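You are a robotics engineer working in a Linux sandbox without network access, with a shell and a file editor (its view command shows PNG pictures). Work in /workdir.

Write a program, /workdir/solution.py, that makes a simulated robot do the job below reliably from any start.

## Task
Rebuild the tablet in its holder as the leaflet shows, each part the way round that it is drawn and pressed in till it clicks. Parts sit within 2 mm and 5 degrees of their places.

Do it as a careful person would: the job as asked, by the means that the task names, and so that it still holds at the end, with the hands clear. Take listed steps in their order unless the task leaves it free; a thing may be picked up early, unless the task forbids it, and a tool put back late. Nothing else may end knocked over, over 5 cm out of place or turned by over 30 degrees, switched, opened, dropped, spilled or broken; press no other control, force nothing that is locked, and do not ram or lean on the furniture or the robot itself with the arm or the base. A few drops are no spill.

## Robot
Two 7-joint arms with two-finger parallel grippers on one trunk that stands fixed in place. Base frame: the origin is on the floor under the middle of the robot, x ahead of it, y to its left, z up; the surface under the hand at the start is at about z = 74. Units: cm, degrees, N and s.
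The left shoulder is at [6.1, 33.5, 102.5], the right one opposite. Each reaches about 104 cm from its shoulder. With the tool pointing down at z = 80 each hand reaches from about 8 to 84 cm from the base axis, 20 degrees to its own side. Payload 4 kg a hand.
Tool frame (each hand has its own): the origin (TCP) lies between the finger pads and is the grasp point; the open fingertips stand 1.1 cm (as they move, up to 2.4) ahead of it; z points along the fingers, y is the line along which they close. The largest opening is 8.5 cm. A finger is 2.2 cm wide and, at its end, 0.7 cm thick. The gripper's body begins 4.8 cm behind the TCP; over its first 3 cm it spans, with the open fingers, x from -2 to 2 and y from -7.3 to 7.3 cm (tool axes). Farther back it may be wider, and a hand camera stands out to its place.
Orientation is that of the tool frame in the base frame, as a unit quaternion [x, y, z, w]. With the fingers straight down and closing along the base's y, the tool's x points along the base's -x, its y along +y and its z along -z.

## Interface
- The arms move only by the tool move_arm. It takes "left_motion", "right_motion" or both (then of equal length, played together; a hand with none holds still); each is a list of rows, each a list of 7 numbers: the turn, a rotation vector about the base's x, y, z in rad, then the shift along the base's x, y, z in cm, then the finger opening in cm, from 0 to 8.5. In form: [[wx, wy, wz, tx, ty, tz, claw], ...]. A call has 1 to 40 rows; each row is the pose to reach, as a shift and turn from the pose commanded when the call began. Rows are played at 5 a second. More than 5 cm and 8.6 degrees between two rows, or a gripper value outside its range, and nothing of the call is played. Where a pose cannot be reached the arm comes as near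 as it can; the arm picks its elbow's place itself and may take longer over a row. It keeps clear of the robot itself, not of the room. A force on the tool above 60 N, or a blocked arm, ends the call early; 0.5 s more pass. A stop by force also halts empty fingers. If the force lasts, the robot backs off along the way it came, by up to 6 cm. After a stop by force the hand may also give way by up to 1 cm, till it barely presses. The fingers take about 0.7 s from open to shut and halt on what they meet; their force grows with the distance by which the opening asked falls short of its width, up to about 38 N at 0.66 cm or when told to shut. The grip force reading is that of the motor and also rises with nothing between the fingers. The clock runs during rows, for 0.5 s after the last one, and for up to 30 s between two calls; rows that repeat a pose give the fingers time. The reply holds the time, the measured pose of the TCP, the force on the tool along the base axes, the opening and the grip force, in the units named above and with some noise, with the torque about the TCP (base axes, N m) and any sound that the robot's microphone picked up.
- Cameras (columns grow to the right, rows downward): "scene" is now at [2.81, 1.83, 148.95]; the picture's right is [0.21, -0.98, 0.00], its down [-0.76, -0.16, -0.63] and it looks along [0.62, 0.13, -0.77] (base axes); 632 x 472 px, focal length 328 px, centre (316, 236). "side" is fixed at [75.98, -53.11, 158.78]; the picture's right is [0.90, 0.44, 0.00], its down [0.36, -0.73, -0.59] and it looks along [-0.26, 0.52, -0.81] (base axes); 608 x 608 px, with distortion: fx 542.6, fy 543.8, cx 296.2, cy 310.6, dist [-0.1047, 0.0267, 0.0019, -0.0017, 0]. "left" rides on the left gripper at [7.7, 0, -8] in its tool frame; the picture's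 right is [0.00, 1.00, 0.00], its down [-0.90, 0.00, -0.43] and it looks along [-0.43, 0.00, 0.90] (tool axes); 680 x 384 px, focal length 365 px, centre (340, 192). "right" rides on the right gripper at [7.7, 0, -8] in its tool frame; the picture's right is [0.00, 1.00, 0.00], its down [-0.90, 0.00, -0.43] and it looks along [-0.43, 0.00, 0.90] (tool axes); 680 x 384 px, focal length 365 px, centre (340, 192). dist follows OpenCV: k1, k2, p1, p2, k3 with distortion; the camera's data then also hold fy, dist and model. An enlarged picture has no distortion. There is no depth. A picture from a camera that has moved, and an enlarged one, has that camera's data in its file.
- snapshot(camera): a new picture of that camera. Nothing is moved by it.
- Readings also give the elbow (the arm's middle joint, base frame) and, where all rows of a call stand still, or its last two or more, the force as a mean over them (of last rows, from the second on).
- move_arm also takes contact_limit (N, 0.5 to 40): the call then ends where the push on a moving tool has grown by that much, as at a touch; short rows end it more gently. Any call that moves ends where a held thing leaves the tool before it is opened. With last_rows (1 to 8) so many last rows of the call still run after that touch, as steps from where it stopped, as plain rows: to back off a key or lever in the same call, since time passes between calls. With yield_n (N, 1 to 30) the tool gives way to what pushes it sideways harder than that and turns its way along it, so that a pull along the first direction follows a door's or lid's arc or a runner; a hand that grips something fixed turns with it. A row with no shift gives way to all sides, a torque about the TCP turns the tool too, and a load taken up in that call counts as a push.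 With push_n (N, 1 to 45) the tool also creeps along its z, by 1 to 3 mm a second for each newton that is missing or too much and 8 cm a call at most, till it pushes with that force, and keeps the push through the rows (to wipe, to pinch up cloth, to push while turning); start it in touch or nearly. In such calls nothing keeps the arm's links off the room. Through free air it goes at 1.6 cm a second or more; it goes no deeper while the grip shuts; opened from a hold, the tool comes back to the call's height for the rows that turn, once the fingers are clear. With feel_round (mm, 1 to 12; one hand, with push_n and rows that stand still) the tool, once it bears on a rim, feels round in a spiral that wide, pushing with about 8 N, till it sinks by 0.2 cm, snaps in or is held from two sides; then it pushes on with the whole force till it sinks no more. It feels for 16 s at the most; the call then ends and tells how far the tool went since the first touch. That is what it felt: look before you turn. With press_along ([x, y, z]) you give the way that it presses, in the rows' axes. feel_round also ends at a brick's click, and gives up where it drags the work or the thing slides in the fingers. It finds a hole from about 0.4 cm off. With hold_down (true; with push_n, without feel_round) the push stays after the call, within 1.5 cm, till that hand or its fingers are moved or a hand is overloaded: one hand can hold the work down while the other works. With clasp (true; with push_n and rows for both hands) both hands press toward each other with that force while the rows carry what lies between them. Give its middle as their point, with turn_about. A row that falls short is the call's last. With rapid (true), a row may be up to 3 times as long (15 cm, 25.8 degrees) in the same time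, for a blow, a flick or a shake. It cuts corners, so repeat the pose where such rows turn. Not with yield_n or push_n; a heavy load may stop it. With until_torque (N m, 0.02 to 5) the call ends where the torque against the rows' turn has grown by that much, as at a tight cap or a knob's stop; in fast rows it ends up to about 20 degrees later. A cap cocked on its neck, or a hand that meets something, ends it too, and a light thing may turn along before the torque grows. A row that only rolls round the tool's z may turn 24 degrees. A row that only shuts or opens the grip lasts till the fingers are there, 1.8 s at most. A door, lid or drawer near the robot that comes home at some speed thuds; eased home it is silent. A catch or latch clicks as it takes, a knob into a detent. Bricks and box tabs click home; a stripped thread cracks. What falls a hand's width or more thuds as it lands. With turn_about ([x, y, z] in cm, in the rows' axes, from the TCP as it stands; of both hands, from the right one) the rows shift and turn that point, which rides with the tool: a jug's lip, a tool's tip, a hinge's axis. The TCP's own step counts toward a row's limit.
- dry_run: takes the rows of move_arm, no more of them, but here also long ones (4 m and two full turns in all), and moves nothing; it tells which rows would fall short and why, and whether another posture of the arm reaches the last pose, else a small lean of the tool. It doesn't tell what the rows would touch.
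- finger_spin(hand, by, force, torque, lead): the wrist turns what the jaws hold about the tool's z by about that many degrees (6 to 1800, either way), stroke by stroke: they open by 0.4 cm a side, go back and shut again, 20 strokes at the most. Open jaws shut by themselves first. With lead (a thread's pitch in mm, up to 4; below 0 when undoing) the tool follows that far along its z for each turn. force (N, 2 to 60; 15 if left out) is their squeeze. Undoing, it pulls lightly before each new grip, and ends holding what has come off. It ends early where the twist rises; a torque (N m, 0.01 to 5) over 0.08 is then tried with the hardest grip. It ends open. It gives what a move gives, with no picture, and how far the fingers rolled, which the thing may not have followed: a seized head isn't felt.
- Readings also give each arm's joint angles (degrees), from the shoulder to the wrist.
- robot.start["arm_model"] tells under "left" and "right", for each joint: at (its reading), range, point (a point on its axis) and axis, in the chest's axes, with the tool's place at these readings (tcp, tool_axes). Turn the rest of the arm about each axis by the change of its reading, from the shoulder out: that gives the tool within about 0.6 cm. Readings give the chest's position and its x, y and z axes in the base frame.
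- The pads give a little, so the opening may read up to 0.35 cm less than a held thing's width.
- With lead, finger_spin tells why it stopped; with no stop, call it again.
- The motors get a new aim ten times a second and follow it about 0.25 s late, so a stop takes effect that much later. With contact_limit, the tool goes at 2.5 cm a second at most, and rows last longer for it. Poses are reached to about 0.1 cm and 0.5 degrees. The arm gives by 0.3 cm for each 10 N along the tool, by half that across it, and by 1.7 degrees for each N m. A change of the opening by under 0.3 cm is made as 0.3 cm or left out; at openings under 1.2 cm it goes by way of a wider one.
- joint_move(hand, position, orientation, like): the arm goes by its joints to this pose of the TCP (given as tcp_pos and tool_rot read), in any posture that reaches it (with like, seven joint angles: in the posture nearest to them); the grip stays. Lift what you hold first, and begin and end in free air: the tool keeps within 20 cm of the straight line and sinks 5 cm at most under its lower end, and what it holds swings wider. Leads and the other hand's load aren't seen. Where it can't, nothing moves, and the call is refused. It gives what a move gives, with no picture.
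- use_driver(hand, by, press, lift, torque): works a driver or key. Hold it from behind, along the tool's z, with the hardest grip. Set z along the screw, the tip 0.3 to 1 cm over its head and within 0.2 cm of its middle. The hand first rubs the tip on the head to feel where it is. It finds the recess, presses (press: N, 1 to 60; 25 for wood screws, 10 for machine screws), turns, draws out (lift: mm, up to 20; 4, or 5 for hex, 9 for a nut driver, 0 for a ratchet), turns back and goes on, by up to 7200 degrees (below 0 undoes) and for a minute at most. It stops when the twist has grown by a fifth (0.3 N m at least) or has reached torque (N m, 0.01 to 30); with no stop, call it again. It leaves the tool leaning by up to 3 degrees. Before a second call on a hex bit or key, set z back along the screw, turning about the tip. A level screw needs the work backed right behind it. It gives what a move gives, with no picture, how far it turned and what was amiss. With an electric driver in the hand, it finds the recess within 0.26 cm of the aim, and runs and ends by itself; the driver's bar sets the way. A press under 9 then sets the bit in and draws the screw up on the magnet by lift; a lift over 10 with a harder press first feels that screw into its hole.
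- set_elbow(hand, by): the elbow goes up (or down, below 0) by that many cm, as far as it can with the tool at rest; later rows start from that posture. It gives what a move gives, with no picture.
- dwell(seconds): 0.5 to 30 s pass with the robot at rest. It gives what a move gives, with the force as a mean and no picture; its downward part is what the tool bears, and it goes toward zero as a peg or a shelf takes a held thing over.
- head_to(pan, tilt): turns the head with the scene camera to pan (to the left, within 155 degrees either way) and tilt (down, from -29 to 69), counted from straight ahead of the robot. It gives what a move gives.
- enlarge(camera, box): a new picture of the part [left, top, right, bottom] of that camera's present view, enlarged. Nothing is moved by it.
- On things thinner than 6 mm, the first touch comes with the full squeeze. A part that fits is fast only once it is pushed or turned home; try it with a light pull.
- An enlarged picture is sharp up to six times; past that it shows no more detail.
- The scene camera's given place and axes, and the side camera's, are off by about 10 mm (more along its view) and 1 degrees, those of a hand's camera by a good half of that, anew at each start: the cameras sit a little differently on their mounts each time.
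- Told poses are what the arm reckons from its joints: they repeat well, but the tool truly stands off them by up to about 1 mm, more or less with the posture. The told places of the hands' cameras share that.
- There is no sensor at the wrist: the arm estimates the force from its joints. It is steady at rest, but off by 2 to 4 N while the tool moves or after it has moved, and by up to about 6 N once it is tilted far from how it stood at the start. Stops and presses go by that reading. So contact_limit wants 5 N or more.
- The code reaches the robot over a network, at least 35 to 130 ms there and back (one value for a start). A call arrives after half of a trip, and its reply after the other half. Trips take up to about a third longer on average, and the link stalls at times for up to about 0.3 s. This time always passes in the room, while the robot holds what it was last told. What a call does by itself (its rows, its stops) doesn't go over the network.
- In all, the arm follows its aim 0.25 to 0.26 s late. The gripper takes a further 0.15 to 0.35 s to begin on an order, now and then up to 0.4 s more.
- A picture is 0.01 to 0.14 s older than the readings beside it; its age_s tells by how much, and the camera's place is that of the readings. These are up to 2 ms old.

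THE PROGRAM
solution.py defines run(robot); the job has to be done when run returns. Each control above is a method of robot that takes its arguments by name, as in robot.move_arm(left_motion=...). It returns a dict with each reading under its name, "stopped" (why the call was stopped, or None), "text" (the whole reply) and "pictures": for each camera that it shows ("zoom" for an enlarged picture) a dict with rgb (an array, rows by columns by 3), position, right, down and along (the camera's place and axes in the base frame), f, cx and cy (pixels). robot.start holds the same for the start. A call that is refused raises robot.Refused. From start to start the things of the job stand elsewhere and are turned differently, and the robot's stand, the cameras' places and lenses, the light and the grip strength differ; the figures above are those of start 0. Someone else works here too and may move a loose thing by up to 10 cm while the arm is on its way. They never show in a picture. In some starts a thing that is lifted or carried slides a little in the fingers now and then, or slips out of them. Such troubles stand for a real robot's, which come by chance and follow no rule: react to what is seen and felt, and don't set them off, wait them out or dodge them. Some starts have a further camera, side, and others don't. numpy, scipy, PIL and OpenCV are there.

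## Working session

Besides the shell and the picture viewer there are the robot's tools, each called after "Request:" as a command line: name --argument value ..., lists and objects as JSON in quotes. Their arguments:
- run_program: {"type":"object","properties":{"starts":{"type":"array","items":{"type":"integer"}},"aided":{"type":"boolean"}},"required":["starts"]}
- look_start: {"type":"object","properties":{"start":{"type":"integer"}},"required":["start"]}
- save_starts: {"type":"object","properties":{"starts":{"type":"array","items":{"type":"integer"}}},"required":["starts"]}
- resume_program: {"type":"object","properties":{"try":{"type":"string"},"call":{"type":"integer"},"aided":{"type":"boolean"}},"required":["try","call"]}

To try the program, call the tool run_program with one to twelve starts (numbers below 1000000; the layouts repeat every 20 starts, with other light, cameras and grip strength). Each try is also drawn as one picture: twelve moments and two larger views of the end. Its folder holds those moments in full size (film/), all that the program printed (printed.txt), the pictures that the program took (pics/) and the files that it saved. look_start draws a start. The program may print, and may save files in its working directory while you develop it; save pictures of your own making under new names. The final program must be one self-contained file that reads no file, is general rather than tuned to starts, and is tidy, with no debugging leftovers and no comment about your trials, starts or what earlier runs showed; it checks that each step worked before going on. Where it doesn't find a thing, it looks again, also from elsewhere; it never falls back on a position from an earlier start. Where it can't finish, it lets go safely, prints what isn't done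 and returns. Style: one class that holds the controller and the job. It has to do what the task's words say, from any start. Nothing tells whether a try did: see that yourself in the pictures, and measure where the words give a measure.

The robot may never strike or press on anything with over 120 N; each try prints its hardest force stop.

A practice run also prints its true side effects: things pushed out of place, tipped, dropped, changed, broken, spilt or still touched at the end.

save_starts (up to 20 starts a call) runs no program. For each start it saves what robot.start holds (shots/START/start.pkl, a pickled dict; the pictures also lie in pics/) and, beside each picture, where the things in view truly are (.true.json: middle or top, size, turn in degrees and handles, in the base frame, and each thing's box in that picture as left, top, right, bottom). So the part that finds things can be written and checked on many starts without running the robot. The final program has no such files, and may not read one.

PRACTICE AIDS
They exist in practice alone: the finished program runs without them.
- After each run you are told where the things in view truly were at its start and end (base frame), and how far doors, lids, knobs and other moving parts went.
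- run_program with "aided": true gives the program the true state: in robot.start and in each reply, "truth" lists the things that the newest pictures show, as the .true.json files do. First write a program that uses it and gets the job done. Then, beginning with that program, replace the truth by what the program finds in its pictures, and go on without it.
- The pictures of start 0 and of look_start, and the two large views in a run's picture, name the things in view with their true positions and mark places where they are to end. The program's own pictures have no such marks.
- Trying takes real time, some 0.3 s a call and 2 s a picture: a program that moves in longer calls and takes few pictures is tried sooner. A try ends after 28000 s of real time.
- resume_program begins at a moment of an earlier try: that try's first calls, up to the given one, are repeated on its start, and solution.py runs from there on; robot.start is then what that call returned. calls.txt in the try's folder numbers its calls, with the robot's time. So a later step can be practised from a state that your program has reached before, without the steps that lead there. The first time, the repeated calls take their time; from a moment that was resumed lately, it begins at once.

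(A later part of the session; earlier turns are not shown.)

```bash
cd /workdir && sed -n 1,430p src/c_job.py
```

```text
# ---------------------------------------------------------------- the robot

DOWN = turn(y=180)
SIDEWAYS = turn(x=-90) @ turn(z=180)  # the fingers point along v and close upright
SHOULDER, WRIST = np.array([6.1, 33.5, 102.5]), 31.0
EASY_REACH, FULL_REACH = 72.0, 73.35   # from the shoulder to the wrist
HOME_JOINTS = [-30, 20, -25, 105, 12, 58, 70]
CORNER = 1.08                          # from a fingertip's middle to its corners
HOVER, CARRY = 4.5, 1.6                # heights for looking and for carrying
CAMERA_OVER, CAMERA_UNDER = 62, -52    # the steepest leans that keep a hand off the table
ATTEMPTS = 24


def tip(width):
    """How far the fingertips stand ahead of the TCP at an opening."""
    return 2.4 - 5.715 + np.sqrt(5.715 ** 2 - ((width - 1.4) / 2) ** 2)


def tips_at(lean, width, offset):
    """A leaning tool pose with the fingertips' lowest corner at the origin's height, `offset` beside it."""
    side = 1 if lean >= 0 else -1
    return shift(side * offset) @ turn(y=lean) @ DOWN @ shift(side * CORNER, 0, -tip(width))


def lowest(tool, width):
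    """The height of the fingertips' lowest point."""
    corners = [(x * CORNER, y * (width / 2 + 0.3), tip(width)) for x in (-1, 1) for y in (-1, 1)]
    return carry_points(tool, corners)[:, 2].min()


def grip_on(thing, axis, flip, lean, low, roll=0):
    """The tool's pose, in a part's frame, for gripping it across an axis, and the part's width there."""
    width, slope = 2 * thing.half["uv".index(axis)], np.tan(np.radians(max(abs(lean), 1)))
    pose = turn(z=flip + 90 * (axis == "u")) @ shift(z=low - width / 2 * np.sin(np.radians(abs(roll)))) @ turn(x=roll)
    return pose @ tips_at(lean, width, min(CORNER, 0.15 * (1 / slope - slope))), width


def cost_of(*plans):
    return sum(np.inf if plan is None else plan.cost for plan in plans)


class Setback(Exception):
    """A step went wrong; it may be tried again."""


class Rebuild:
    """The controller of both arms, and the job."""

    def __init__(self, robot):
        self.robot, self.reply = robot, robot.dwell(seconds=0.5)
        self.hands = [self.new_hand("left", 1), self.new_hand("right", -1)]
        self.poses = {}        # the tablet, and the parts that are in it
        self.loose = {step[0].name: [] for step in STEPS}  # where the other parts were seen lying
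        self.holder = None     # the tablet's pose at the start
        self.done = []         # the steps that are finished
        self.clicks = 0        # parts heard to click in, less those heard to pop out
        self.work = self.new_work()

    @staticmethod
    def new_work():
        """What is known about the step in hand."""
        return Record(last_seen=None,      # where its part was lost sight of
                      before=None,         # the table as it looked before that part was touched
                      astray=np.zeros(3),  # where the part lay when it was last found again
                      tries=0,             # how often it has been found there
                      stuck=False,         # whether drawing it into its place has failed
                      popped=False)        # whether any part has popped out

    def new_hand(self, name, side):
        hand = Record(name=name, side=side, shoulder=SHOULDER * [1, side, 1], claw=8.5, eye=np.eye(4),
                      floor=76.0, parked=False, held=None)
        hand.aim, hand.plain = self.tool(hand), self.robot.snapshot(camera=name)["pictures"][name]
        hand.mount = inverse(hand.aim) @ self.told_camera(hand.plain)
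        return hand

    # ------------------------------------------------------------ moving

    def tool(self, hand):
        pose = shift(*self.reply[hand.name + "_tcp_pos"])
        pose[:3, :3] = Rotation.from_quat(self.reply[hand.name + "_tool_rot"]).as_matrix()
        return pose

    def width(self, hand):
        return self.reply[hand.name + "_grip_width"]

    def force(self, hand):
        return np.array(self.reply[hand.name + "_force"])

    def holds(self, hand):
        return self.reply[hand.name + "_grip_force"] > 4 and self.width(hand) > hand.claw + 0.1

    @staticmethod
    def posture(hand, pose):
        """A tool pose as position, swing from straight down and spin, and the spin as the wrist has it."""
        axis = np.cross([0, 0, -1], pose[:3, 2])
        swing = axis * np.degrees(np.arccos(np.clip(-pose[2, 2], -1, 1))) / max(norm(axis), 1e-9)
        arm = pose[:3, 3] - WRIST * pose[:3, 2] - hand.shoulder
        bearing = np.degrees(np.arctan2(arm[1], arm[0]))
        wrist = (hand.side * (yaw_of(turn(*-swing) @ pose @ DOWN) - bearing) + 25) % 360 - 25
        return np.r_[pose[:3, 3], swing, bearing + hand.side * wrist], wrist

    @staticmethod
    def stretch(hand, pose):
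        return norm(pose[:3, 3] - WRIST * pose[:3, 2] - hand.shoulder)

    def reaches(self, hand, pose, reach=EASY_REACH):
        return self.stretch(hand, pose) <= reach and 5 <= self.posture(hand, pose)[1] <= 305

    def listen(self, reply):
        for line in reply["text"].splitlines():
            if line.startswith("heard"):
                self.clicks += line.count("snap") - line.count("pop")
                self.work.popped |= "pop" in line
        return reply

    def play(self, hand, rows, **options):
        """Plays (pose, opening) rows. The pose last commanded is kept in hand.aim."""
        hand.parked = False
        for first in range(0, len(rows), 40):
            motion = [[*Rotation.from_matrix((pose @ inverse(hand.aim))[:3, :3]).as_rotvec().tolist(),
                       *(pose[:3, 3] - hand.aim[:3, 3]).tolist(), float(np.clip(claw, 0, 8.5))]
                      for pose, claw in rows[first:first + 40]]
            self.reply = self.listen(self.robot.move_arm(**{hand.name + "_motion": motion}, **options))
            hand.aim, hand.claw = rows[first:first + 40][-1]
            miss = to_vector(inverse(hand.aim) @ self.tool(hand))
            astray = (norm(miss[:3]) > 1 or norm(miss[3:]) > 3) and norm(self.force(hand)) < 4
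            if self.reply["stopped"] or astray or "short" in self.reply["text"]:
                hand.aim = self.tool(hand)
                raise Setback(f"the {hand.name} arm stopped: {self.reply['stopped'] or 'out of reach'}")

    def path(self, hand, start, *targets, pace=4.0, claw=None):
        """Rows that lead straight from a pose through the targets."""
        rows, here = [], self.posture(hand, start)[0]
        for target in targets:
            way = self.posture(hand, target)[0] - here
            count = int(max(norm(way[:3]) / pace, np.hypot(norm(way[3:6]), way[6]) / 7.5)) + 1
            for k in range(1, count + 1):
                at = here + way * k / count
                rows.append((from_vector(at[:6]) @ turn(z=at[6]) @ DOWN, hand.claw if claw is None else claw))
            here = here + way
        return rows

    def move(self, hand, *targets, pace=4.0, claw=None, rest=1, **options):
        rows = self.path(hand, hand.aim, *targets, pace=pace, claw=claw)
        self.play(hand, rows + rows[-1:] * rest, **options)

    def feel(self, hand, target, limit=7):
        """Moves gently to a pose or till the hand meets something. Gives whether it got there."""
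        with suppress(Setback):
            self.move(hand, target, pace=0.35, contact_limit=limit)
            return True
        return False

    def travel(self, hand, target, claw=None):
        """Takes an empty hand to a pose: up first, across, then down."""
        for other in self.hands:
            if other is not hand and other.held is None:
                self.park(other)
        if np.allclose(hand.aim, target, atol=0.003) and claw in (None, hand.claw):
            return
        safe = hand.floor + HOVER + 2
        up, down = ([shift(z=safe - pose[2, 3]) @ pose] if pose[2, 3] < safe - 1 else [] for pose in (hand.aim, target))
        rows = self.path(hand, hand.aim, *up) + self.path(hand, *(up or [hand.aim]), *down, target, claw=claw)
        self.play(hand, rows + rows[-1:])

    def lift(self, hand):
        """Raises an empty hand from what it touches, gently at first; a stop on the way does not end that."""
        start = shift(z=max(0, self.tool(hand)[2, 3] - hand.aim[2, 3])) @ hand.aim
        for _ in range(3):
            with suppress(Setback):
                rows = self.path(hand, hand.aim, shift(z=0.8) @ start, pace=0.4)
                rows += self.path(hand, shift(z=0.8) @ start, shift(z=HOVER) @ start)
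                return self.play(hand, rows + rows[-1:])

    def park(self, hand):
        """Takes a hand up and aside, into a posture with room for its wrist either way."""
        if hand.parked:
            return
        home = shift(40, 44 * hand.side, 102) @ turn(z=90 * hand.side) @ DOWN
        if hand.aim[2, 3] < 96:
            aside = shift(48, 28 * hand.side, 100) @ shift(*-hand.aim[:3, 3]) @ hand.aim
            with suppress(Setback):
                self.move(hand, shift(z=3) @ hand.aim, home if hand.aim[2, 2] < -0.8 else aside)
        self.reply = self.listen(self.robot.joint_move(
            hand=hand.name, position=home[:3, 3].tolist(), like=HOME_JOINTS,
            orientation=Rotation.from_matrix(home[:3, :3]).as_quat().tolist()))
        hand.aim, hand.parked = home, True

    def leaned(self, hand, pose, pivot, least=0):
        """The pose, tipped about a point towards the shoulder just so far that the arm reaches it."""
        away = np.r_[pivot[:2] - hand.shoulder[:2], 0]
        axis = np.cross(away, [0, 0, 1]) / norm(away)
        for angle in range(least, 62, 2):
            tipped = shift(*pivot) @ turn(*axis * angle) @ shift(*-pivot) @ pose
            if self.reaches(hand, tipped):
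                return tipped
        raise Setback("a place is out of reach")

    def nearer_hand(self, place):
        return min(self.hands, key=lambda hand: norm(place - hand.shoulder))

    # ------------------------------------------------------------ looking

    @staticmethod
    def told_camera(picture):
        pose = shift(*picture["position"])
        axes = np.array([picture["right"], picture["down"], picture["along"]]).T
        pose[:3, :3] = Rotation.from_matrix(axes).as_matrix()
        return pose

    def look(self, hand, thing=None, pose=None, margin=0.6):
        """A picture from a hand's camera, enlarged on a thing if one is given, with the fingers masked."""
        if thing is None:
            picture = self.listen(self.robot.snapshot(camera=hand.name))["pictures"][hand.name]
        else:
            plain = hand.plain
            size = np.array(plain["rgb"].shape[1::-1], float)
            whole = Record(pose=self.tool(hand) @ hand.mount @ hand.eye, f=plain["f"], centre=size / 2)
            pixels = np.clip(project(whole, carry_points(pose, corners_of(thing, margin))), 0, size)
            half = size / 2 * np.clip(max(np.ptp(pixels, axis=0) / size), 1 / 6, 1)
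            middle = np.clip((pixels.min(0) + pixels.max(0)) / 2, half, size - half)
            frame = np.r_[middle - half, middle + half].tolist()
            picture = self.listen(self.robot.enlarge(camera=hand.name, box=frame))["pictures"]["zoom"]
        tool = self.told_camera(picture) @ inverse(hand.mount)
        tool[:3, 3] = self.reply[hand.name + "_tcp_pos"]
        view = Record(rgb=np.asarray(picture["rgb"], np.float32), tool=tool, pose=tool @ hand.mount @ hand.eye,
                      f=picture["f"], centre=np.array([picture["cx"], picture["cy"]]))
        view.clear = np.pad(np.ones(np.subtract(view.rgb.shape[:2], 8), np.float32), 4)
        gap = max(self.width(hand), 0) / 2
        for side in (-1, 1):
            hide(view, tool, [(x * wide, side * y, tip(2 * gap) + 0.1 - back) for x in (-1, 1)
                              for back, wide, thick in ((0, 1.2, 0.9), (3.7, 1.3, 1.7), (7.0, 1.5, 3.0))
                              for y in (gap - 0.05, gap + thick)])
        return view

    def above(self, hand, place, distance, spin=180, lean=0):
        """A tool pose with the camera over a place."""
        camera = hand.mount @ hand.eye
        pose = (shift(*place) @ turn(z=hand.side * spin) @ DOWN
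                @ shift(*-camera[:3, 3] + distance * np.array([0.25, 0, -0.97])))
        return self.leaned(hand, pose, place, lean)

    def beside(self, hand, over):
        """A second stand for a camera, a little way from a tool pose."""
        ways = [np.r_[(over[:3, :3] @ way)[:2], 0] for way in ((-6, 0, 0), (1, -6, 0), (1, 6, 0))]
        return min((shift(*way) @ over for way in ways if norm(way) > 4),
                   key=lambda stand: abs(self.stretch(hand, stand) - 50))

    def view_from_above(self, hand, place, distance, spin=180, lean=0):
        """Brings a hand's camera over a place, and takes a picture."""
        self.travel(hand, self.above(hand, place, distance, spin, lean), claw=8.5)
        return self.look(hand)

    # ------------------------------------------------------------ the tablet and the cameras

    def find_tablet(self):
        for place in np.array([(60, 6, 76), (60, 24, 76), (60, -16, 76), (46, 4, 76)], float):
            view = self.view_from_above(self.nearer_hand(place), place, 36)
            score, pose = search([view], TABLET.shapes, place, 22)[0]
            if score > 0.4:
                self.poses[TABLET.name] = pose
                return
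        raise Setback("the tablet is not to be seen")

    def calibrate(self, hand):
        """Finds how a hand's camera really sits, from views of the empty tablet and a touch of its floor."""
        sightings, tablet = [], self.poses[TABLET.name]
        for spin, lean in ((180, 0), (250, 0), (180, 24), (100, 0), (30, 0)):
            view = self.view_from_above(hand, tablet[:3, 3], 22, spin, lean)
            guess = search([view], TABLET.shapes, tablet[:3, 3], 4)[0][1]
            pose, match = best_of(fit([view], TABLET.edges, at_height(view, guess, height), 0.5, [1, 1, 1, 1, 1, 2])
                                  for height in guess[2, 3] + np.arange(-2, 2.1, 0.5))
            if match > 0.5:
                sightings.append((view.tool @ hand.mount, inverse(view.pose) @ pose))
                tablet = self.solve_eye(hand, sightings, tablet)
        if len(sightings) < 3:
            raise Setback("the tablet's marks are not to be seen")
        touch = self.pressing_pose(hand, tablet @ shift(-3.1 * hand.side, -2.5), 0.5)
        self.travel(hand, shift(z=1) @ touch, claw=0.5)
        self.move(hand, shift(z=-0.6) @ touch, pace=0.25)
        felt = tablet[2, 3] + self.tool(hand)[2, 3] - touch[2, 3]
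        if felt - tablet[2, 3] < -0.45:
            felt = None
        self.move(hand, shift(z=HOVER) @ touch)
        self.poses[TABLET.name] = self.holder = self.solve_eye(hand, sightings, tablet, felt)
        hand.floor = self.holder[2, 3]

    @staticmethod
    def solve_eye(hand, sightings, tablet, floor=None):
        def misfit(values):
            eye, pose = from_vector(values[:6]), shift(*values[6:9]) @ turn(z=values[9])
            errors = [to_vector(inverse(pose) @ told @ eye @ seen) / [0.04, 0.04, 0.05, 0.2, 0.2, 0.07]
                      for told, seen in sightings]
            return np.r_[np.ravel(errors), values[:6], 0 if floor is None else (values[8] - floor) / 0.01]

        values = least_squares(misfit, np.r_[to_vector(hand.eye), tablet[:3, 3], yaw_of(tablet)], loss="soft_l1").x
        hand.eye = from_vector(values[:6])
        return shift(*values[6:9]) @ turn(z=values[9])

    def refresh(self, hand, base, thing=None, pose=None):
        """Notes where a base is, as this hand sees it in its present posture, past a part at a pose."""
        edges, known = base.edges, self.poses[base.name]
        if base is BOARD:  # the shields hide too much of it
            inside = inverse(self.poses[TABLET.name]) @ known
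            self.poses[base.name] = self.refresh(hand, TABLET, thing, pose) @ inside
            return self.poses[base.name]
        for other, into, seat in self.done:
            if into is base:
                edges = edges[outside(other.shapes[0], edges[:, :2] - seat[:2, 3]) > 0.1]
        view = self.look(hand, base, known)
        if thing is not None:
            hide(view, pose, corners_of(thing, 0.15))
        known = levelled(known, hand.floor + (STEPS[-3][2][2, 3] if base is COVER else 0))
        seen, match = best_of(fit([view], edges, known, reach, [0.3, 0.3, 0.04, 0, 0, 0.3]) for reach in (0.25, 0.8))
        if match > 0.5:
            self.poses[base.name] = seen
        return self.poses[base.name]

    # ------------------------------------------------------------ finding parts

    def missing(self, thing):
        needed = sum(step[0] is thing for step in STEPS[len(self.done):])
        return needed - len(self.loose[thing.name])

    def as_drawn(self, thing, pose):
        """Of the poses in which a part looks the same, the first from the way it is drawn."""
        turned, slack = yaw_of(pose) - yaw_of(self.poses[TABLET.name]), min(thing.span, 90) / 2
        return pose @ turn(z=(turned + slack) % thing.span - slack - turned)

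    def in_tablet(self, place, margin=0.0):
        return outside(TABLET.shapes[0], carry_points(inverse(self.poses[TABLET.name]), place)[:2]) < margin

    def occupied(self, place):
        """Whether the tablet or a loose part is known to lie at a place."""
        return self.in_tablet(place, 0.5) or any(
            outside(other.shapes[0], carry_points(inverse(pose), place)[:2]) < 0.1
            for other, _, _ in STEPS for pose in self.loose[other.name])

    def survey(self, place, things):
        """Looks round a place for things, and notes where they lie."""
        hand = self.nearer_hand(np.r_[place[:2], 76])
        place = np.r_[place[:2], hand.floor + (STAND if things == [COVER] else PEDESTAL)]
        wide = self.view_from_above(hand, place, 36 if things[0].half.max() > 3 else 32)
        for thing in things:
            for score, guess in search([wide], thing.shapes, place, 18, thing.span)[:4]:
                if score < 0.15 or not self.missing(thing):
                    break
                if self.occupied(guess[:3, 3]):
                    continue
                view = self.look(hand, thing, guess, 1.0)
                fits = [fit([view], thing.edges, at_height(view, guess, height), 0.8, [1, 1, 0.1, 0, 0, 8])
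                        for height in (place[2], hand.floor + (MAT + TABLE) / 2 - thing.foot)]
                pose, match = max(fits, key=lambda entry: entry[1] + 0.12 * (entry is fits[0]))
                if match > thing.likeness:
                    self.loose[thing.name].append(self.as_drawn(thing, pose))

    def survey_table(self):
        tablet = self.poses[TABLET.name]
        things = list({step[0].name: step[0] for step in STEPS if step[0] is not COVER}.values())
        for place, large in (((27, -1, 0), False), ((-27, 2, 0), True)):
            self.survey(carry_points(tablet, place), [t for t in things if (t.half.max() > 3) == large])

    def find(self, thing):
        """Where a part of this kind lies face up; looks for it if that is not known."""
        side = -1 if thing.half.max() > 3 else 1
        places = [(28, 20), (34, 10), (28, 30)] if thing is COVER else []
        places += [(side * u, v) for u, v in ((27, -1), (34, 7), (34, -10), (18, -12), (18, 4), (0, -4), (0, -18),
                                              (46, -4), (-22, -4))]
        for u, v in places:
            if self.loose[thing.name]:
                break
            self.survey(carry_points(self.poses[TABLET.name], (u, v, 0)), [thing])
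        if not self.loose[thing.name]:
            raise Setback("it is not to be seen")
        self.work.last_seen = self.loose[thing.name][-1][:3, 3]
        return self.loose[thing.name].pop()

    def overview(self, start, end):
        """Takes a picture of the way from one place to another, to tell later what has changed there."""
        hand = self.nearer_hand(start)
        middle = np.r_[(start + end)[:2] / 2 - (3, 0), hand.floor]
        self.park(hand)  # coming from there, the arm casts the same shadow each time
        self.work.before = Record(hand=hand, middle=middle, start=start, view=self.view_from_above(hand, middle, 42))

    def trace(self, thing):
        """Finds a part that has gone astray by what has changed on the table. Gives how it lies, and its pose."""
        work, before = self.work, self.work.before
        self.park(before.hand)
        view = self.view_from_above(before.hand, before.middle, 42)
        patches = changes(before.view, view, before.middle[2] - 0.5)
        for patch in patches:
            patch.share = patch.area / np.prod(2 * thing.half)
            patch.vacated = norm((patch.place - before.start)[:2]) < 1
            patch.place = at_height(view, shift(*patch.place), self.ground(patch.place))[:3, 3]
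        patches = sorted((patch for patch in patches if patch.share > 0.04), key=lambda patch: norm(
            patch.place - work.last_seen) + 20 * patch.vacated + 40 * max(0, 0.5 - patch.share))
        spots = [(patch.place, max(0.9, patch.radius - thing.half.max())) for patch in patches[:3]]
        for place, radius in spots + [(np.r_[work.last_seen[:2], self.ground(work.last_seen)], 3.0)]:
            found = self.recognise(thing, place, radius + 0.4 * norm(thing.half), view)
            if found is not None:
                work.last_seen = found[1][:3, 3]
                return found
        self.survey(work.last_seen, [thing])
        for patch in patches[:1]:
            if self.missing(thing) and patch.share > 0.15 and not patch.vacated and self.count_try(patch.place) < 5:
                self.drag(shift(*patch.place), np.full(2, thing.half.min()), work.tries)
                raise Setback("it lies so that it cannot be made out")
        return thing, self.find(thing)

    def ground(self, place):
        """About the height at which a part would lie at a place."""
        return (0.2 if self.in_tablet(place) else TABLE + 0.4) + self.holder[2, 3]

    def recognise(self, thing, place, radius, overview):
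        """Looks round a place for a part that may lie any way up. Gives how it lies and its pose, or None."""
        hand, views, found = self.nearer_hand(place), [], [(1.15, None)]
        over = self.above(hand, place, 26, lean=12)
        for stand in (over, self.beside(hand, over)):
            self.travel(hand, stand, claw=8.5)
            views.append(self.look(hand, thing, shift(*place), radius + 0.5 * norm(thing.half)))
        for lie in lies_of(thing)[:1 if thing is COVER else None]:
            for score, guess in search(views[:1], lie.shapes, place, radius, lie.span)[:2]:
                if score < 0.3:
                    continue
                pose, match = locate(views, lie, guess, hand.floor + np.arange(-2.1, 2, 0.4))
                face = carry_points(pose, floor_grid(lie.half, 8) + [0, 0, lie.height])
                middle, new = face.mean((0, 1)), sample(overview.changed, project(overview, face)).mean() > 0.3
                if lie is thing:
```

```bash
cd /workdir && sed -n 431,940p src/c_job.py
```

```text
                    shows = score > 0.4 and markings(views, thing, pose) > 0.45
                else:
                    shows = stands_out(views[0], lie, pose)
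                    if abs(middle[2] - hand.floor - PEDESTAL) < 0.3:  # it may be an empty stand
                        shows &= new and norm((middle - self.work.before.start)[:2]) > 0.8
                sunk = self.in_tablet(middle, -0.4) and pose[2, 3] < hand.floor - 0.4
                possible = shows and match > 0.68 and not sunk and (new or not self.occupied(middle))
                LOGREC(thing, lie, score, match, new, possible, pose)
                if possible:
                    found.append((score + match + 0.3 * (lie is thing), (lie, self.as_drawn(lie, pose))))
        return max(found, key=lambda entry: entry[0])[1]

    def sight(self, hand, thing, pose, margin=1.0, depth=0.0):
        """Looks at a part that should lie near a pose, within `depth` of its height. Gives the picture and its pose."""
        view = self.look(hand, thing, pose, margin)
        spread = [1, 1, 0.15, 0.7, 0.4, 3] if thing is COVER else [1, 1, depth, 0, 0, 5]
        fits = [fit([view], thing.edges, pose, 0.8 * margin, spread)]
        if fits[0][1] < thing.likeness:
            view = self.look(hand, thing, pose, margin + 1.5)
            guess = self.as_drawn(thing, search([view], thing.shapes, pose[:3, 3], margin + 1, thing.span)[0][1])
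            fits.append(fit([view], thing.edges, guess, 0.4, spread))
        pose, match = best_of(fits)
        if match < 0.75 * thing.likeness:
            raise Setback("it does not lie where it should")
        return view, pose

    def measure(self, hand, thing, pose, over):
        """A lying part's exact pose, from two pictures; the hand ends `over` it."""
        views, rays = [], []
        for stand in (self.beside(hand, over), over):
            self.travel(hand, stand)
            view, pose = self.sight(hand, thing, pose, depth=0.3)
            views.append(view)
            rays.append((pose[:3, 3] - view.pose[:3, 3], view.pose[:3, 3]))
        (first, start), (second, end) = rays
        pose[:3, 3] = end + np.linalg.lstsq(np.c_[second, -first], start - end, rcond=None)[0][0] * second
        pose, match = fit(views, thing.edges, pose, 0.15, [0.3, 0.3, 0.3, 0, 0, 2])
        if match < 0.6 or not TABLE - 0.3 < pose[2, 3] + thing.foot - hand.floor < 2:
            raise Setback("it does not lie flat where it was seen")
        for height in hand.floor + np.array([PEDESTAL, MAT, TABLE]):
            if abs(pose[2, 3] - height) < 0.15:
                pose = at_height(views[-1], pose, (pose[2, 3] + height) / 2)
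        return pose

    def free_spot(self, hand):
        """A bare spot of the table before the tablet that both hands reach."""
        spots = [self.poses[TABLET.name] @ shift(u, v, TABLE) for u in (-4, 0, 4) for v in (-12, -16)]
        view, costs = self.view_from_above(hand, spots[2][:3, 3], 28), []
        for spot in spots:
            colours = sample(softened(view, spot[:3, 3], 0.2), project(view, carry_points(spot, floor_grid((3, 3), 3))))
            far = max(self.stretch(each, shift(z=HOVER + 2.5) @ spot @ DOWN) for each in self.hands)
            costs.append(abs(colours - np.median(colours, axis=(0, 1))).max() + 10 * max(0, abs(far - 66) - 4))
        return spots[np.argmin(costs)]

    # ------------------------------------------------------------ handling parts

    def plan(self, thing, pose, goal, steepest, axes, aside=np.eye(4)):
        """The hand and grip that take a part from its pose to the goal with the least lean, or None."""
        plans = []
        low = thing.low if abs(pose[2, 3] - self.holder[2, 3] - PEDESTAL) < 0.4 else min(-0.06, thing.low + 0.2)
        for hand, axis, flip, lean, roll in itertools.product(
                self.hands, axes, (0, 180), range(-steepest, steepest + 1, 2), (0, -3, 3, -6, 6)):
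            grip, width = grip_on(thing, axis, flip, lean, low - 0.003 * abs(lean), roll)
            ends = [shift(z=HOVER) @ end @ aside @ grip for end in (pose, goal)]
            stretch = max(self.stretch(hand, end) for end in ends)
            if stretch <= FULL_REACH and all(self.reaches(hand, end, FULL_REACH) for end in ends):
                wrists = [self.posture(hand, end)[1] for end in ends]
                cost = (max(lean, -2 * lean) + 8 * abs(roll) + 2 * hand.parked + 8 * max(0, stretch - EASY_REACH)
                        + 0.02 * abs(wrists[0] - wrists[1]) + 0.01 * abs(wrists[0] - 180)
                        + 0.03 * max(0, 30 - min(wrists), max(wrists) - 270))
                plans.append(Record(cost=cost, hand=hand, grip=aside @ grip, width=width))
        return min(plans, key=lambda plan: plan.cost, default=None)

    def approach(self, pose, plan):
        """Takes the open hand to where it will come at a part from."""
        if plan is None:
            raise Setback("it is out of reach")
        over = shift(z=HOVER) @ pose @ plan.grip
        if over[2, 2] > -0.7:
            over = shift(z=2.5) @ pose @ plan.grip @ shift(z=-HOVER)
        self.travel(plan.hand, over, claw=min(8.5, plan.width + 0.8))
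        return over

    def grasp(self, thing, pose, plan, slack):
        """Feels down beside a part and shuts the fingers on it; its width is known to within `slack`."""
        hand, target = plan.hand, pose @ plan.grip
        self.feel(hand, target, 9)
        short = self.tool(hand)[2, 3] - target[2, 3]
        if short > thing.height - 0.12:
            raise Setback("there is no room for the fingers")
        self.move(hand, shift(z=max(0, short - 0.15)) @ target, claw=plan.width - slack - 0.05, rest=3)
        if not self.holds(hand) or abs(self.width(hand) - plan.width) > slack:
            raise Setback("the grip missed it")

    def pick(self, thing, pose, plan):
        """Measures a lying part, grips it, notes how it sits in the fingers and lifts it."""
        over, hand = self.approach(pose, plan), plan.hand
        pose = self.measure(hand, thing, pose, over)
        lifted = shift(z=max(1.2, hand.floor + CARRY - pose[2, 3])) @ pose @ plan.grip
        self.move(hand, lifted, rest=0)
        self.grasp(thing, pose, plan, 0.25)
        view = self.look(hand, thing, pose)
        squared = pose @ turn(z=yaw_of(inverse(pose) @ view.tool @ inverse(plan.grip)))
        pose, match = fit([view], thing.edges, squared, 0.3, [0.2, 0.2, 0, 0, 0, 0.1])
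        if match < 0.5:
            raise Setback("the grip missed it")
        hand.held = inverse(view.tool) @ pose
        self.move(hand, lifted, pace=0.7, rest=0)

    def look_at_held(self, hand, thing):
        """Checks that a part is still held, and notes how."""
        if not self.holds(hand):
            raise Setback("it slipped out of the fingers")
        view = self.look(hand, thing, self.tool(hand) @ hand.held)
        pose, match = best_of(fit([view], thing.edges, view.tool @ hand.held, reach, [0.2, 0.2, 0, 0, 0, 0.1])
                              for reach in (0.4, 1.0))
        if match > 0.5:
            hand.held = inverse(view.tool) @ pose

    def set_down(self, hand, thing, goal, base=None):
        """Carries a held part over the goal, lowers it and lets go. With a base the goal is a place in that."""
        place = goal if base is None else self.poses[base.name] @ goal
        height = max(hand.floor, place[2, 3]) + CARRY
        self.move(hand, *[levelled(end, height) @ inverse(hand.held) for end in (hand.aim @ hand.held, place)],
                  pace=3.0, rest=2)
        self.look_at_held(hand, thing)
        ground = place[2, 3] + 0.03
        if base is not None:
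            place = self.refresh(hand, base, thing, self.tool(hand) @ hand.held) @ goal
            ground = self.poses[base.name][2, 3] + thing.clear
        target = place @ inverse(hand.held)
        target = shift(z=max(0, ground - lowest(target, self.width(hand)))) @ target
        self.move(hand, shift(z=0.5) @ target, pace=0.5, contact_limit=10)
        self.move(hand, target, pace=0.15)
        self.release(hand)
        return place

    def release(self, hand, opening=0.3):
        """Opens the fingers a little and lifts them."""
        if hand.held is not None:
            self.work.last_seen, hand.held = (hand.aim @ hand.held)[:3, 3], None
        with suppress(Setback):
            self.move(hand, hand.aim, claw=min(8.5, self.width(hand) + opening), rest=3)
        self.lift(hand)

    def bring(self, thing, pose, base, seat):
        """Lays a part in its place, by way of the table if no one grip suits both ends. Gives the hand."""
        goal, axes = shift(z=DETENT) @ seat, thing.across
        place = self.poses[base.name] @ goal
        plan = self.plan(thing, pose, place, 16, axes)
        if cost_of(plan) > (99 if thing is BOARD else 20):
            spot = self.free_spot(self.nearer_hand(pose[:3, 3]))
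            relays = [(self.plan(thing, pose, rest, 30, axes), self.plan(thing, rest, place, 30, axes), rest)
                      for rest in (spot @ turn(z=yaw) for yaw in (0, 70, -70))]
            first, second, rest = min(relays, key=lambda relay: cost_of(*relay[:2]))
            if cost_of(first, second) + 10 < cost_of(plan):
                self.pick(thing, pose, first)
                pose, plan = self.set_down(first.hand, thing, rest), second
        self.pick(thing, pose, plan)
        self.set_down(plan.hand, thing, goal, base)
        return plan.hand

    # ------------------------------------------------------------ parts that have gone astray

    def count_try(self, place):
        """How often the part has been found at this place before."""
        work = self.work
        work.tries = work.tries + 1 if norm((place - work.astray)[:2]) < 0.8 else 0
        work.astray = place
        return work.tries

    def drag(self, top, half, choice):
        """Draws a part by its top towards open ground: the best way, or one that is next best."""
        tablet, place = self.poses[TABLET.name], top[:3, 3]
        u, v, _ = carry_points(inverse(tablet), place)
        homeward = tablet[:2, :2] @ ((3.1 * np.sign(u) - u, -1.5 - v) if self.in_tablet(place) else (-u, -14 - v))
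        lure = 0.04 * homeward / norm(homeward) + 0.5 * top[:2, 2]
        ways = sorted((turn(z=angle)[:2, 0] for angle in range(0, 360, 45)), key=lambda way: np.mean([
            clutter(self.work.before.view, shift(*far * way) @ levelled(top), half + 0.5) for far in (1.3, 2.6)]) - lure @ way)
        way = ways[2 * choice % 7]
        spot = shift(*place[:2] + way * min(0.6, 0.7 * half.min()), place[2]) @ turn(z=yaw_of(tablet))
        self.draw(self.nearer_hand(place), spot, shift(*2.6 * way), 0, 0.5)

    def grips_by_room(self, lie, block, pose):
        """The ways to grip a block, as axis and shift from its middle; those with most room for the fingers first."""
        grips = []
        for (axis, across), side in itertools.product(zip("uv", np.eye(2)), (0, -1, 1)):
            along = across[::-1]
            aside = shift(*side * along * max(0.75, 0.6 * block.half @ along))
            fingers = [pose @ aside @ shift(*way * across * (block.half + 0.65)) for way in (-1, 1)]
            cost = max(clutter(self.work.before.view, finger, 0.55 * across + 1.1 * along) for finger in fingers)
            if block.half @ across < 3.9:
                grips.append((cost + 0.03 * abs(side) + 0.03 * (axis not in lie.across), axis, aside))
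        return [grip[1:] for grip in sorted(grips, key=lambda grip: grip[0])]

    def clear_away(self, block, pose, axis, aside, rests):
        """Takes whatever fills a block to one of some poses on open ground. Gives that pose."""
        plan, rest = min(((self.plan(block, pose, rest, 30, axis, aside), rest) for rest in rests),
                         key=lambda entry: cost_of(entry[0]))
        over, hand = self.approach(pose, plan), plan.hand
        self.grasp(block, pose, plan, 0.4)
        hand.held = inverse(plan.grip)
        self.move(hand, shift(z=-2) @ over, pace=0.5, contact_limit=12)
        return self.set_down(hand, block, rest)

    def turning_spot(self, spot, across):
        """The hand that can lean far over at a spot, its heading there, and how a part has to lie for it."""
        hand = max(self.hands, key=lambda each: norm(spot[:3, 3] - each.shoulder))
        for angle in (25, 15, 5, -5):
            heading = shift(*spot[:3, 3]) @ turn(z=-angle * hand.side)
            if self.stretch(hand, heading @ turn(z=180) @ tips_at(CAMERA_OVER, 2, 0)) > 38:
                break
        return hand, heading, heading @ turn(z=-90 * (across == "u"))

    def turn_over(self, hand, thing, lie, pose, heading):
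        """Grips a part that stands on an edge or lies face down, leans the hand far over and lets it topple."""
        across = lie.across[0]
        first, last = (0, CAMERA_OVER) if lie.height > thing.height else (CAMERA_OVER, CAMERA_UNDER)
        grip, width = grip_on(lie, across, 180, first, -0.08)
        to_end = max(0, lie.half["vu".index(across)] - 0.9) * grip[:2, 2]
        self.pick(lie, pose, Record(hand=hand, grip=shift(*-to_end) @ grip, width=width))
        target = heading @ turn(z=180 * (last > 0)) @ tips_at(last, self.width(hand), 0)
        foot = carry_points(target @ hand.held, corners_of(lie, 0))[:, 2].min()
        target = shift(z=0.1 + max(0, heading[2, 3] - foot)) @ target
        height = max(hand.floor + 5, target[2, 3] + 3)
        self.move(hand, *[shift(z=height - end[2, 3]) @ end for end in (hand.aim, target)], pace=3.0)
        self.feel(hand, target)
        self.release(hand, 1.2)

    def fetch(self, thing, lie, pose, base, seat):
        """Lays a part that has gone astray in its place; tries another way each time. Gives the hand."""
        rounds, tries = divmod(self.count_try(pose[:3, 3]), 3)
        block, upright = block_round(lie, pose)
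        grips = self.grips_by_room(lie, block, upright)
        if tries == 2 or not grips:
            self.drag(pose @ shift(z=lie.height), block.half, rounds)
            raise Setback("it had to be drawn clear")
        axis, aside = grips[(2 * rounds + tries) % len(grips)]
        if lie is not thing:
            hand, heading, rest = self.turning_spot(self.free_spot(self.nearer_hand(pose[:3, 3])), lie.across[0])
            self.clear_away(block, upright, axis, aside, [rest, rest @ turn(z=180)])
            self.turn_over(hand, thing, lie, rest, heading)
            self.work.tries = -1
            raise Setback("it had to be turned over")
        if tilt_of(pose) > 6 or aside[:2, 3].any() or axis not in thing.across:
            spot = self.free_spot(self.nearer_hand(pose[:3, 3]))
            pose = self.clear_away(block, upright, axis, aside, [spot @ turn(z=yaw) for yaw in (0, 70, -70)])
        self.work.stuck = False
        return self.bring(thing, levelled(pose), base, seat)

    # ------------------------------------------------------------ pressing

    def pressing_pose(self, hand, spot, claw=0.0):
        """The pose in which a hand's fingertips touch a spot; spread ones stand side by side along u."""
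        wrist = self.posture(hand, hand.aim)[1]
        poses = [(max(lean, -2 * lean) + 0.02 * abs(self.posture(hand, pose)[1] - wrist), pose)
                 for lean in range(-12, 41, 2) for spin in ((90, 270) if claw > 1 else (0, 90, 180, 270))
                 for pose in [spot @ turn(z=spin) @ tips_at(lean, claw, CORNER if lean == 0 else 0)]
                 if self.reaches(hand, shift(z=HOVER) @ pose)]
        if not poses:
            raise Setback("a place is out of reach")
        return min(poses, key=lambda entry: entry[0])[1]

    @staticmethod
    def dive(hand, depth):
        """The shift that presses straight down: the arm's give would else push outward."""
        inward = hand.shoulder[:2] - hand.aim[:2, 3]
        return shift(*0.2 * depth * inward / norm(inward), -depth)

    def draw(self, hand, spot, way, claw, depth):
        """Sets the fingertips on what lies at a spot, presses as far as `depth` and draws that along."""
        touch = self.pressing_pose(hand, spot, claw)
        self.travel(hand, shift(z=HOVER) @ touch, claw=claw)
        if not self.feel(hand, self.dive(hand, 0.35) @ touch, 8):
            depth += 0.25
        if depth > 0.35:
            self.move(hand, self.dive(hand, depth - 0.35) @ hand.aim, pace=0.3)
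        with suppress(Setback):
            self.move(hand, way @ hand.aim, pace=0.12 + 0.05 * norm(to_vector(inverse(touch) @ way @ touch)[:3]),
                      rest=2, contact_limit=14)
        self.lift(hand)

    def hover(self, hand, thing, pose):
        """Takes a hand over a part, and so far back that its fingers do not hide the part."""
        claw = thing.spread * (thing is COVER)
        over = shift(z=HOVER + 2 * (thing is COVER)) @ self.pressing_pose(hand, levelled(pose) @ shift(z=thing.height), claw)
        corners = carry_points(inverse(over) @ pose, corners_of(thing, 0.3))
        hidden = np.max(1.2 - 0.61 * (corners[:, 2] - 2.5) - corners[:, 0]) * (claw == 0)
        self.travel(hand, self.leaned(hand, over @ shift(-np.clip(hidden, 0, 3)), pose[:3, 3]), claw=claw)

    def misfit(self, hand, thing, base, seat, pose):
        """Looks at a part near a pose: where it and its place are, how far it is off and turned, and if it is face up."""
        self.hover(hand, thing, pose)
        place = (self.poses[base.name] if thing is COVER else self.refresh(hand, base, thing, pose)) @ seat
        view, pose = self.sight(hand, thing, levelled(pose, place[2, 3]), 2.0 if thing is COVER else 0.7)
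        error = to_vector(inverse(place) @ pose)
        return Record(pose=pose, place=place, way=-error[:2], off=norm(error[:2]),
                      turned=abs(error[5]) * (thing.span > 1), face_up=markings([view], thing, pose) > 0.3)

    def square(self, hand, thing, base, seat, pose, sure):
        """Draws a part that lies at or beside its place into that place, harder while it sticks. Gives the place."""
        depth, last = 0.35, np.inf
        for attempt in range(6):
            seen = self.misfit(hand, thing, base, seat, pose)
            if not (sure or seen.face_up):
                raise Setback("it does not seem to lie face up")
            slack = 0.12 + 0.025 * attempt
            if seen.off < slack and seen.turned < min(2.5 + 0.3 * attempt, np.degrees(slack / norm(thing.half))):
                return seen.place
            depth, last = min(1.2, depth + 0.4 * (seen.off > max(slack, 0.7 * last))), seen.off
            u, v = thing.presses[0]
            if thing is COVER and depth > 0.35:  # this eases its leading edge, which may have sunk behind the wall
                v = -4.9 * np.sign(seen.way[1])
            pose, lying = seen.place, levelled(seen.pose)
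            goal = levelled(pose, lying[2, 3]) if thing.span > 1 else shift(*(pose - lying)[:2, 3]) @ lying
            self.draw(hand, lying @ shift(u, v, thing.height), goal @ inverse(lying), thing.spread, depth)
        self.work.stuck = True
        raise Setback("it does not go into its place")

    def press(self, hand, spot):
        """Presses on a spot with shut fingertips, harder and harder and giving way to the sides, till a click."""
        touch = self.pressing_pose(hand, spot)
        self.travel(hand, shift(z=HOVER) @ touch, claw=0)
        self.move(hand, shift(z=0.4) @ touch, pace=2, rest=2)
        rest, clicks, aim, load = self.force(hand), self.clicks, touch, np.zeros(3)
        with suppress(Setback):
            while self.clicks == clicks and load[2] < 46 and aim[2, 3] > touch[2, 3] - 3.5:
                give = load[:2] - np.clip(load[:2], -2, 2)
                aim = shift(*give / 40) @ self.dive(hand, 0.4) @ aim
                stir = [shift(x, y) @ aim for x, y in 0.2 * np.array([(1, 0), (0, 1), (-1, 0), (0, -1)]) if load[2] > 24]
                self.move(hand, aim, *stir, aim, pace=0.3, rest=0)
                load = self.force(hand) - rest
            self.move(hand, touch, pace=0.5, rest=0)
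        self.lift(hand)

    def press_home(self, hand, thing, base, place):
        """Presses a part in; if one has popped out meanwhile, also those near it."""
        spots = [place @ shift(u + aside, v + aside, thing.height)
                 for (u, v), aside in zip(thing.presses * 3, (0, 0.15, -0.15))]
        others = [self.poses[into.name] @ seat @ shift(*other.presses[0], other.height)
                  for other, into, seat in self.done if (base is COVER) == (COVER in (other, into))]
        others.sort(key=lambda spot: norm(spot[:3, 3] - place[:3, 3]))
        for spot in spots + others[:4] * (self.work.popped and thing is not COVER):
            if self.clicks <= len(self.done):
                self.press(hand, spot)
        if self.clicks <= len(self.done):
            raise Setback("it does not click in")

    # ------------------------------------------------------------ the back cover

    @staticmethod
    def hinged(cover, tilt):
        """A pose of the cover with its near edge raised about its far edge."""
        return cover @ shift(*FAR_EDGE) @ turn(x=-tilt) @ shift(*-FAR_EDGE)

    @staticmethod
    def under_edge(grip, pitch, width, back=0.0):
        """A grip on the cover's near edge, opened about its lower pad, drawn back and pitched about that edge."""
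        return (shift(*NEAR_EDGE) @ turn(x=-pitch) @ shift(*-NEAR_EDGE) @ grip
                @ shift(0, (width - THICKNESS) / 2, tip(THICKNESS) - tip(width) - back))

    def pinch_cover(self, hand, cover):
        """Slides a finger under the cover's near edge, shuts the grip and raises that edge."""
        grip = shift(*NEAR_EDGE) @ SIDEWAYS @ shift(0, THICKNESS / 2, 1.9 - tip(THICKNESS))
        ready = shift(z=-0.15) @ cover @ self.under_edge(grip, 34, 3.0)
        before = cover @ shift(y=-3.2) @ inverse(cover) @ ready
        self.travel(hand, before, claw=3.0)
        self.move(hand, ready, pace=0.8)
        self.play(hand, [(cover @ self.under_edge(grip, 34, width), width) for width in (2.8, 2.5, 2.2, 2.0, 2.0)])
        rows = []
        for share in np.linspace(0, 1, 13)[1:]:
            pitch = 34 * (1 - share)
            width = (THICKNESS + 1.9 * np.sin(np.radians(pitch))) / np.cos(np.radians(pitch))
            rows.append((self.hinged(cover, 16 * share) @ self.under_edge(grip, pitch, width), width - 0.4 if width > 1.6 else 0))
        self.play(hand, rows + rows[-1:] * 2)
        if abs(self.width(hand) - THICKNESS) > 0.25:
            raise Setback("the grip missed it")
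        hand.held = inverse(grip)

    def carry_cover(self, hand, cover, seat):
        """Draws the cover back from the leaflet's side and takes it over the tablet."""
        height = cover[2, 3] + 1.5
        back = levelled(shift(y=cover[1, 3] - seat[1, 3]) @ seat @ shift(y=-1), height)
        stations = [levelled(cover, height), shift(*back[:2, 3] - cover[:2, 3] + [3, 0]) @ levelled(cover, height), back]
        stations += [shift(y=share * (seat[1, 3] - back[1, 3])) @ back for share in (0.25, 0.5, 0.75, 1)]
        tools = [next(tool for tilt in range(16, 80, 4) for tool in [self.hinged(station, tilt) @ inverse(hand.held)]
                      if self.stretch(hand, tool) > 34 or tilt > 70) for station in stations]
        self.move(hand, *tools, pace=2.0, rest=0)
        self.move(hand, shift(z=0.8) @ self.hinged(seat, 13) @ inverse(hand.held), pace=1.0, rest=2)

    def lay_cover(self, hand, seat):
        """Sets the held cover's far edge on the tablet and lets its near edge slide off the finger."""
        other, expected = self.hands[0], self.tool(hand) @ hand.held
        self.view_from_above(other, expected[:3, 3], 30)
        view = self.look(other, COVER, expected, 2.0)
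        pose, match = best_of(fit([view], COVER.edges, expected @ shift(y=slid), 1.0, [1, 1, 0.3, 3, 3, 3])
                              for slid in (0, 1.2))
        if match > 0.4:
            hand.held = inverse(self.tool(hand)) @ pose
        grip = inverse(hand.held)
        depth = carry_points(grip, (0, 0, tip(THICKNESS)))[1] - NEAR_EDGE[1]
        self.move(hand, shift(z=0.05) @ self.hinged(seat, 13) @ grip, pace=0.2)
        hand.held, self.work.last_seen = None, seat[:3, 3]
        rows = [(self.hinged(seat, 13) @ self.under_edge(grip, 0, width), width) for width in (1.3, 1.9, 2.5, 3, 3)]
        for share in np.linspace(0, 1, 9)[1:]:
            rows.append((self.hinged(seat, 13 - 3.5 * share) @ self.under_edge(grip, 32 * share, 3), 3))
        for share in np.linspace(0, 1, 13)[1:]:
            rows.append((self.hinged(seat, 9.5 - 6 * share) @ self.under_edge(grip, 32 + 8 * share, 3, share * depth), 3))
        self.play(hand, rows)
        self.move(hand, seat @ shift(y=-1.5, z=0.2) @ inverse(seat) @ hand.aim, pace=0.3, rest=0)
        self.move(hand, shift(-2, 0, 8) @ hand.aim)

    def bring_cover(self, cover, seat):
        """Lays the cover on the tablet. Gives the hand that is nearer to it."""
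        hand = self.hands[1]
        over = self.leaned(hand, cover @ shift(0, -3, 14) @ turn(z=270) @ DOWN, cover[:3, 3])
        cover = self.measure(hand, COVER, cover, over)
        self.pinch_cover(hand, cover)
        self.carry_cover(hand, cover, seat)
        self.lay_cover(hand, seat @ shift(y=0.15))  # too far is easier to put right than too near
        return self.nearer_hand(seat[:3, 3])

    # ------------------------------------------------------------ the job

    def lay_in(self, thing, base, seat):
        """Gets a part to its place from wherever it is. Gives the hand at work, and the pose if it lay there already."""
        place, fresh = self.poses[base.name] @ seat, self.work.before is None
        if fresh:
            lie, pose = thing, self.find(thing)
            self.overview(pose[:3, 3], place[:3, 3])
        else:
            lie, pose = self.trace(thing)
        error = to_vector(inverse(place) @ pose)
        far, angle = (8, 60) if thing is BOARD else (0.6 * thing.half.min(), 20)
        near = norm(error[:2]) < far and abs(error[5]) * (thing.span > 1) < angle and self.in_tablet(pose[:3, 3])
        if lie is thing and near and (thing is COVER or not self.work.stuck):
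            return self.nearer_hand(place[:3, 3]), levelled(pose, place[2, 3])
        if thing is COVER:
            return self.bring_cover(pose, place), None
        return self.bring(thing, pose, base, seat) if fresh else self.fetch(thing, lie, pose, base, seat), None

    def fit_part(self, thing, base, seat):
        """One attempt at a step, from whatever state the last one left."""
        hand = self.nearer_hand(carry_points(self.poses[base.name], seat[:3, 3]))
        if self.clicks <= len(self.done):
            hand, found = self.lay_in(thing, base, seat)
            pose = self.poses[base.name] @ seat if found is None else found
            place = self.square(hand, thing, base, shift(z=DETENT) @ seat, pose, found is not None)
            self.press_home(hand, thing, base, place)
        seen = self.misfit(hand, thing, base, seat, self.poses[base.name] @ seat)
        if seen.off > 0.2 or seen.turned > 5:
            self.clicks -= seen.off > 0.5
            raise Setback("it does not sit right in its place")
        self.poses[thing.name] = seen.pose

    def recover(self):
        """Puts down what is held and lifts the hands."""
        for hand in self.hands:
            if hand.held is not None and self.holds(hand):
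                with suppress(Setback):
                    drop = hand.floor + TABLE - lowest(hand.aim, self.width(hand))
                    self.move(hand, shift(z=drop) @ hand.aim, pace=0.3, contact_limit=6)
            if not hand.parked:
                self.release(hand)

    def prepare(self):
        for hand in self.hands:
            self.park(hand)
        self.find_tablet()
        for hand in self.hands:
            self.calibrate(hand)
        self.survey_table()

    def persist(self, name, task, *arguments):
        """Tries a task a few times. Gives whether it worked."""
        self.work = self.new_work()
        for _ in range(ATTEMPTS):
            try:
                task(*arguments)
                return True
            except (Setback, self.robot.Refused) as trouble:
                print(f"{name}: {trouble}")
                self.recover()
        return False

    def do_step(self, step):
        return self.persist(step[0].name, self.fit_part, *step)

    def run(self):
        if self.persist(TABLET.name, self.prepare):
            for step in STEPS:
                if not self.do_step(step):
                    break
                self.done.append(step)
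        for hand in self.hands:
            with suppress(self.robot.Refused):
                self.park(hand)
        left = [step[0].name for step in STEPS[len(self.done):]]
        print("Not fitted: " + ", ".join(left) if left else "The tablet is rebuilt.")


def run(robot):
    Rebuild(robot).run()
```

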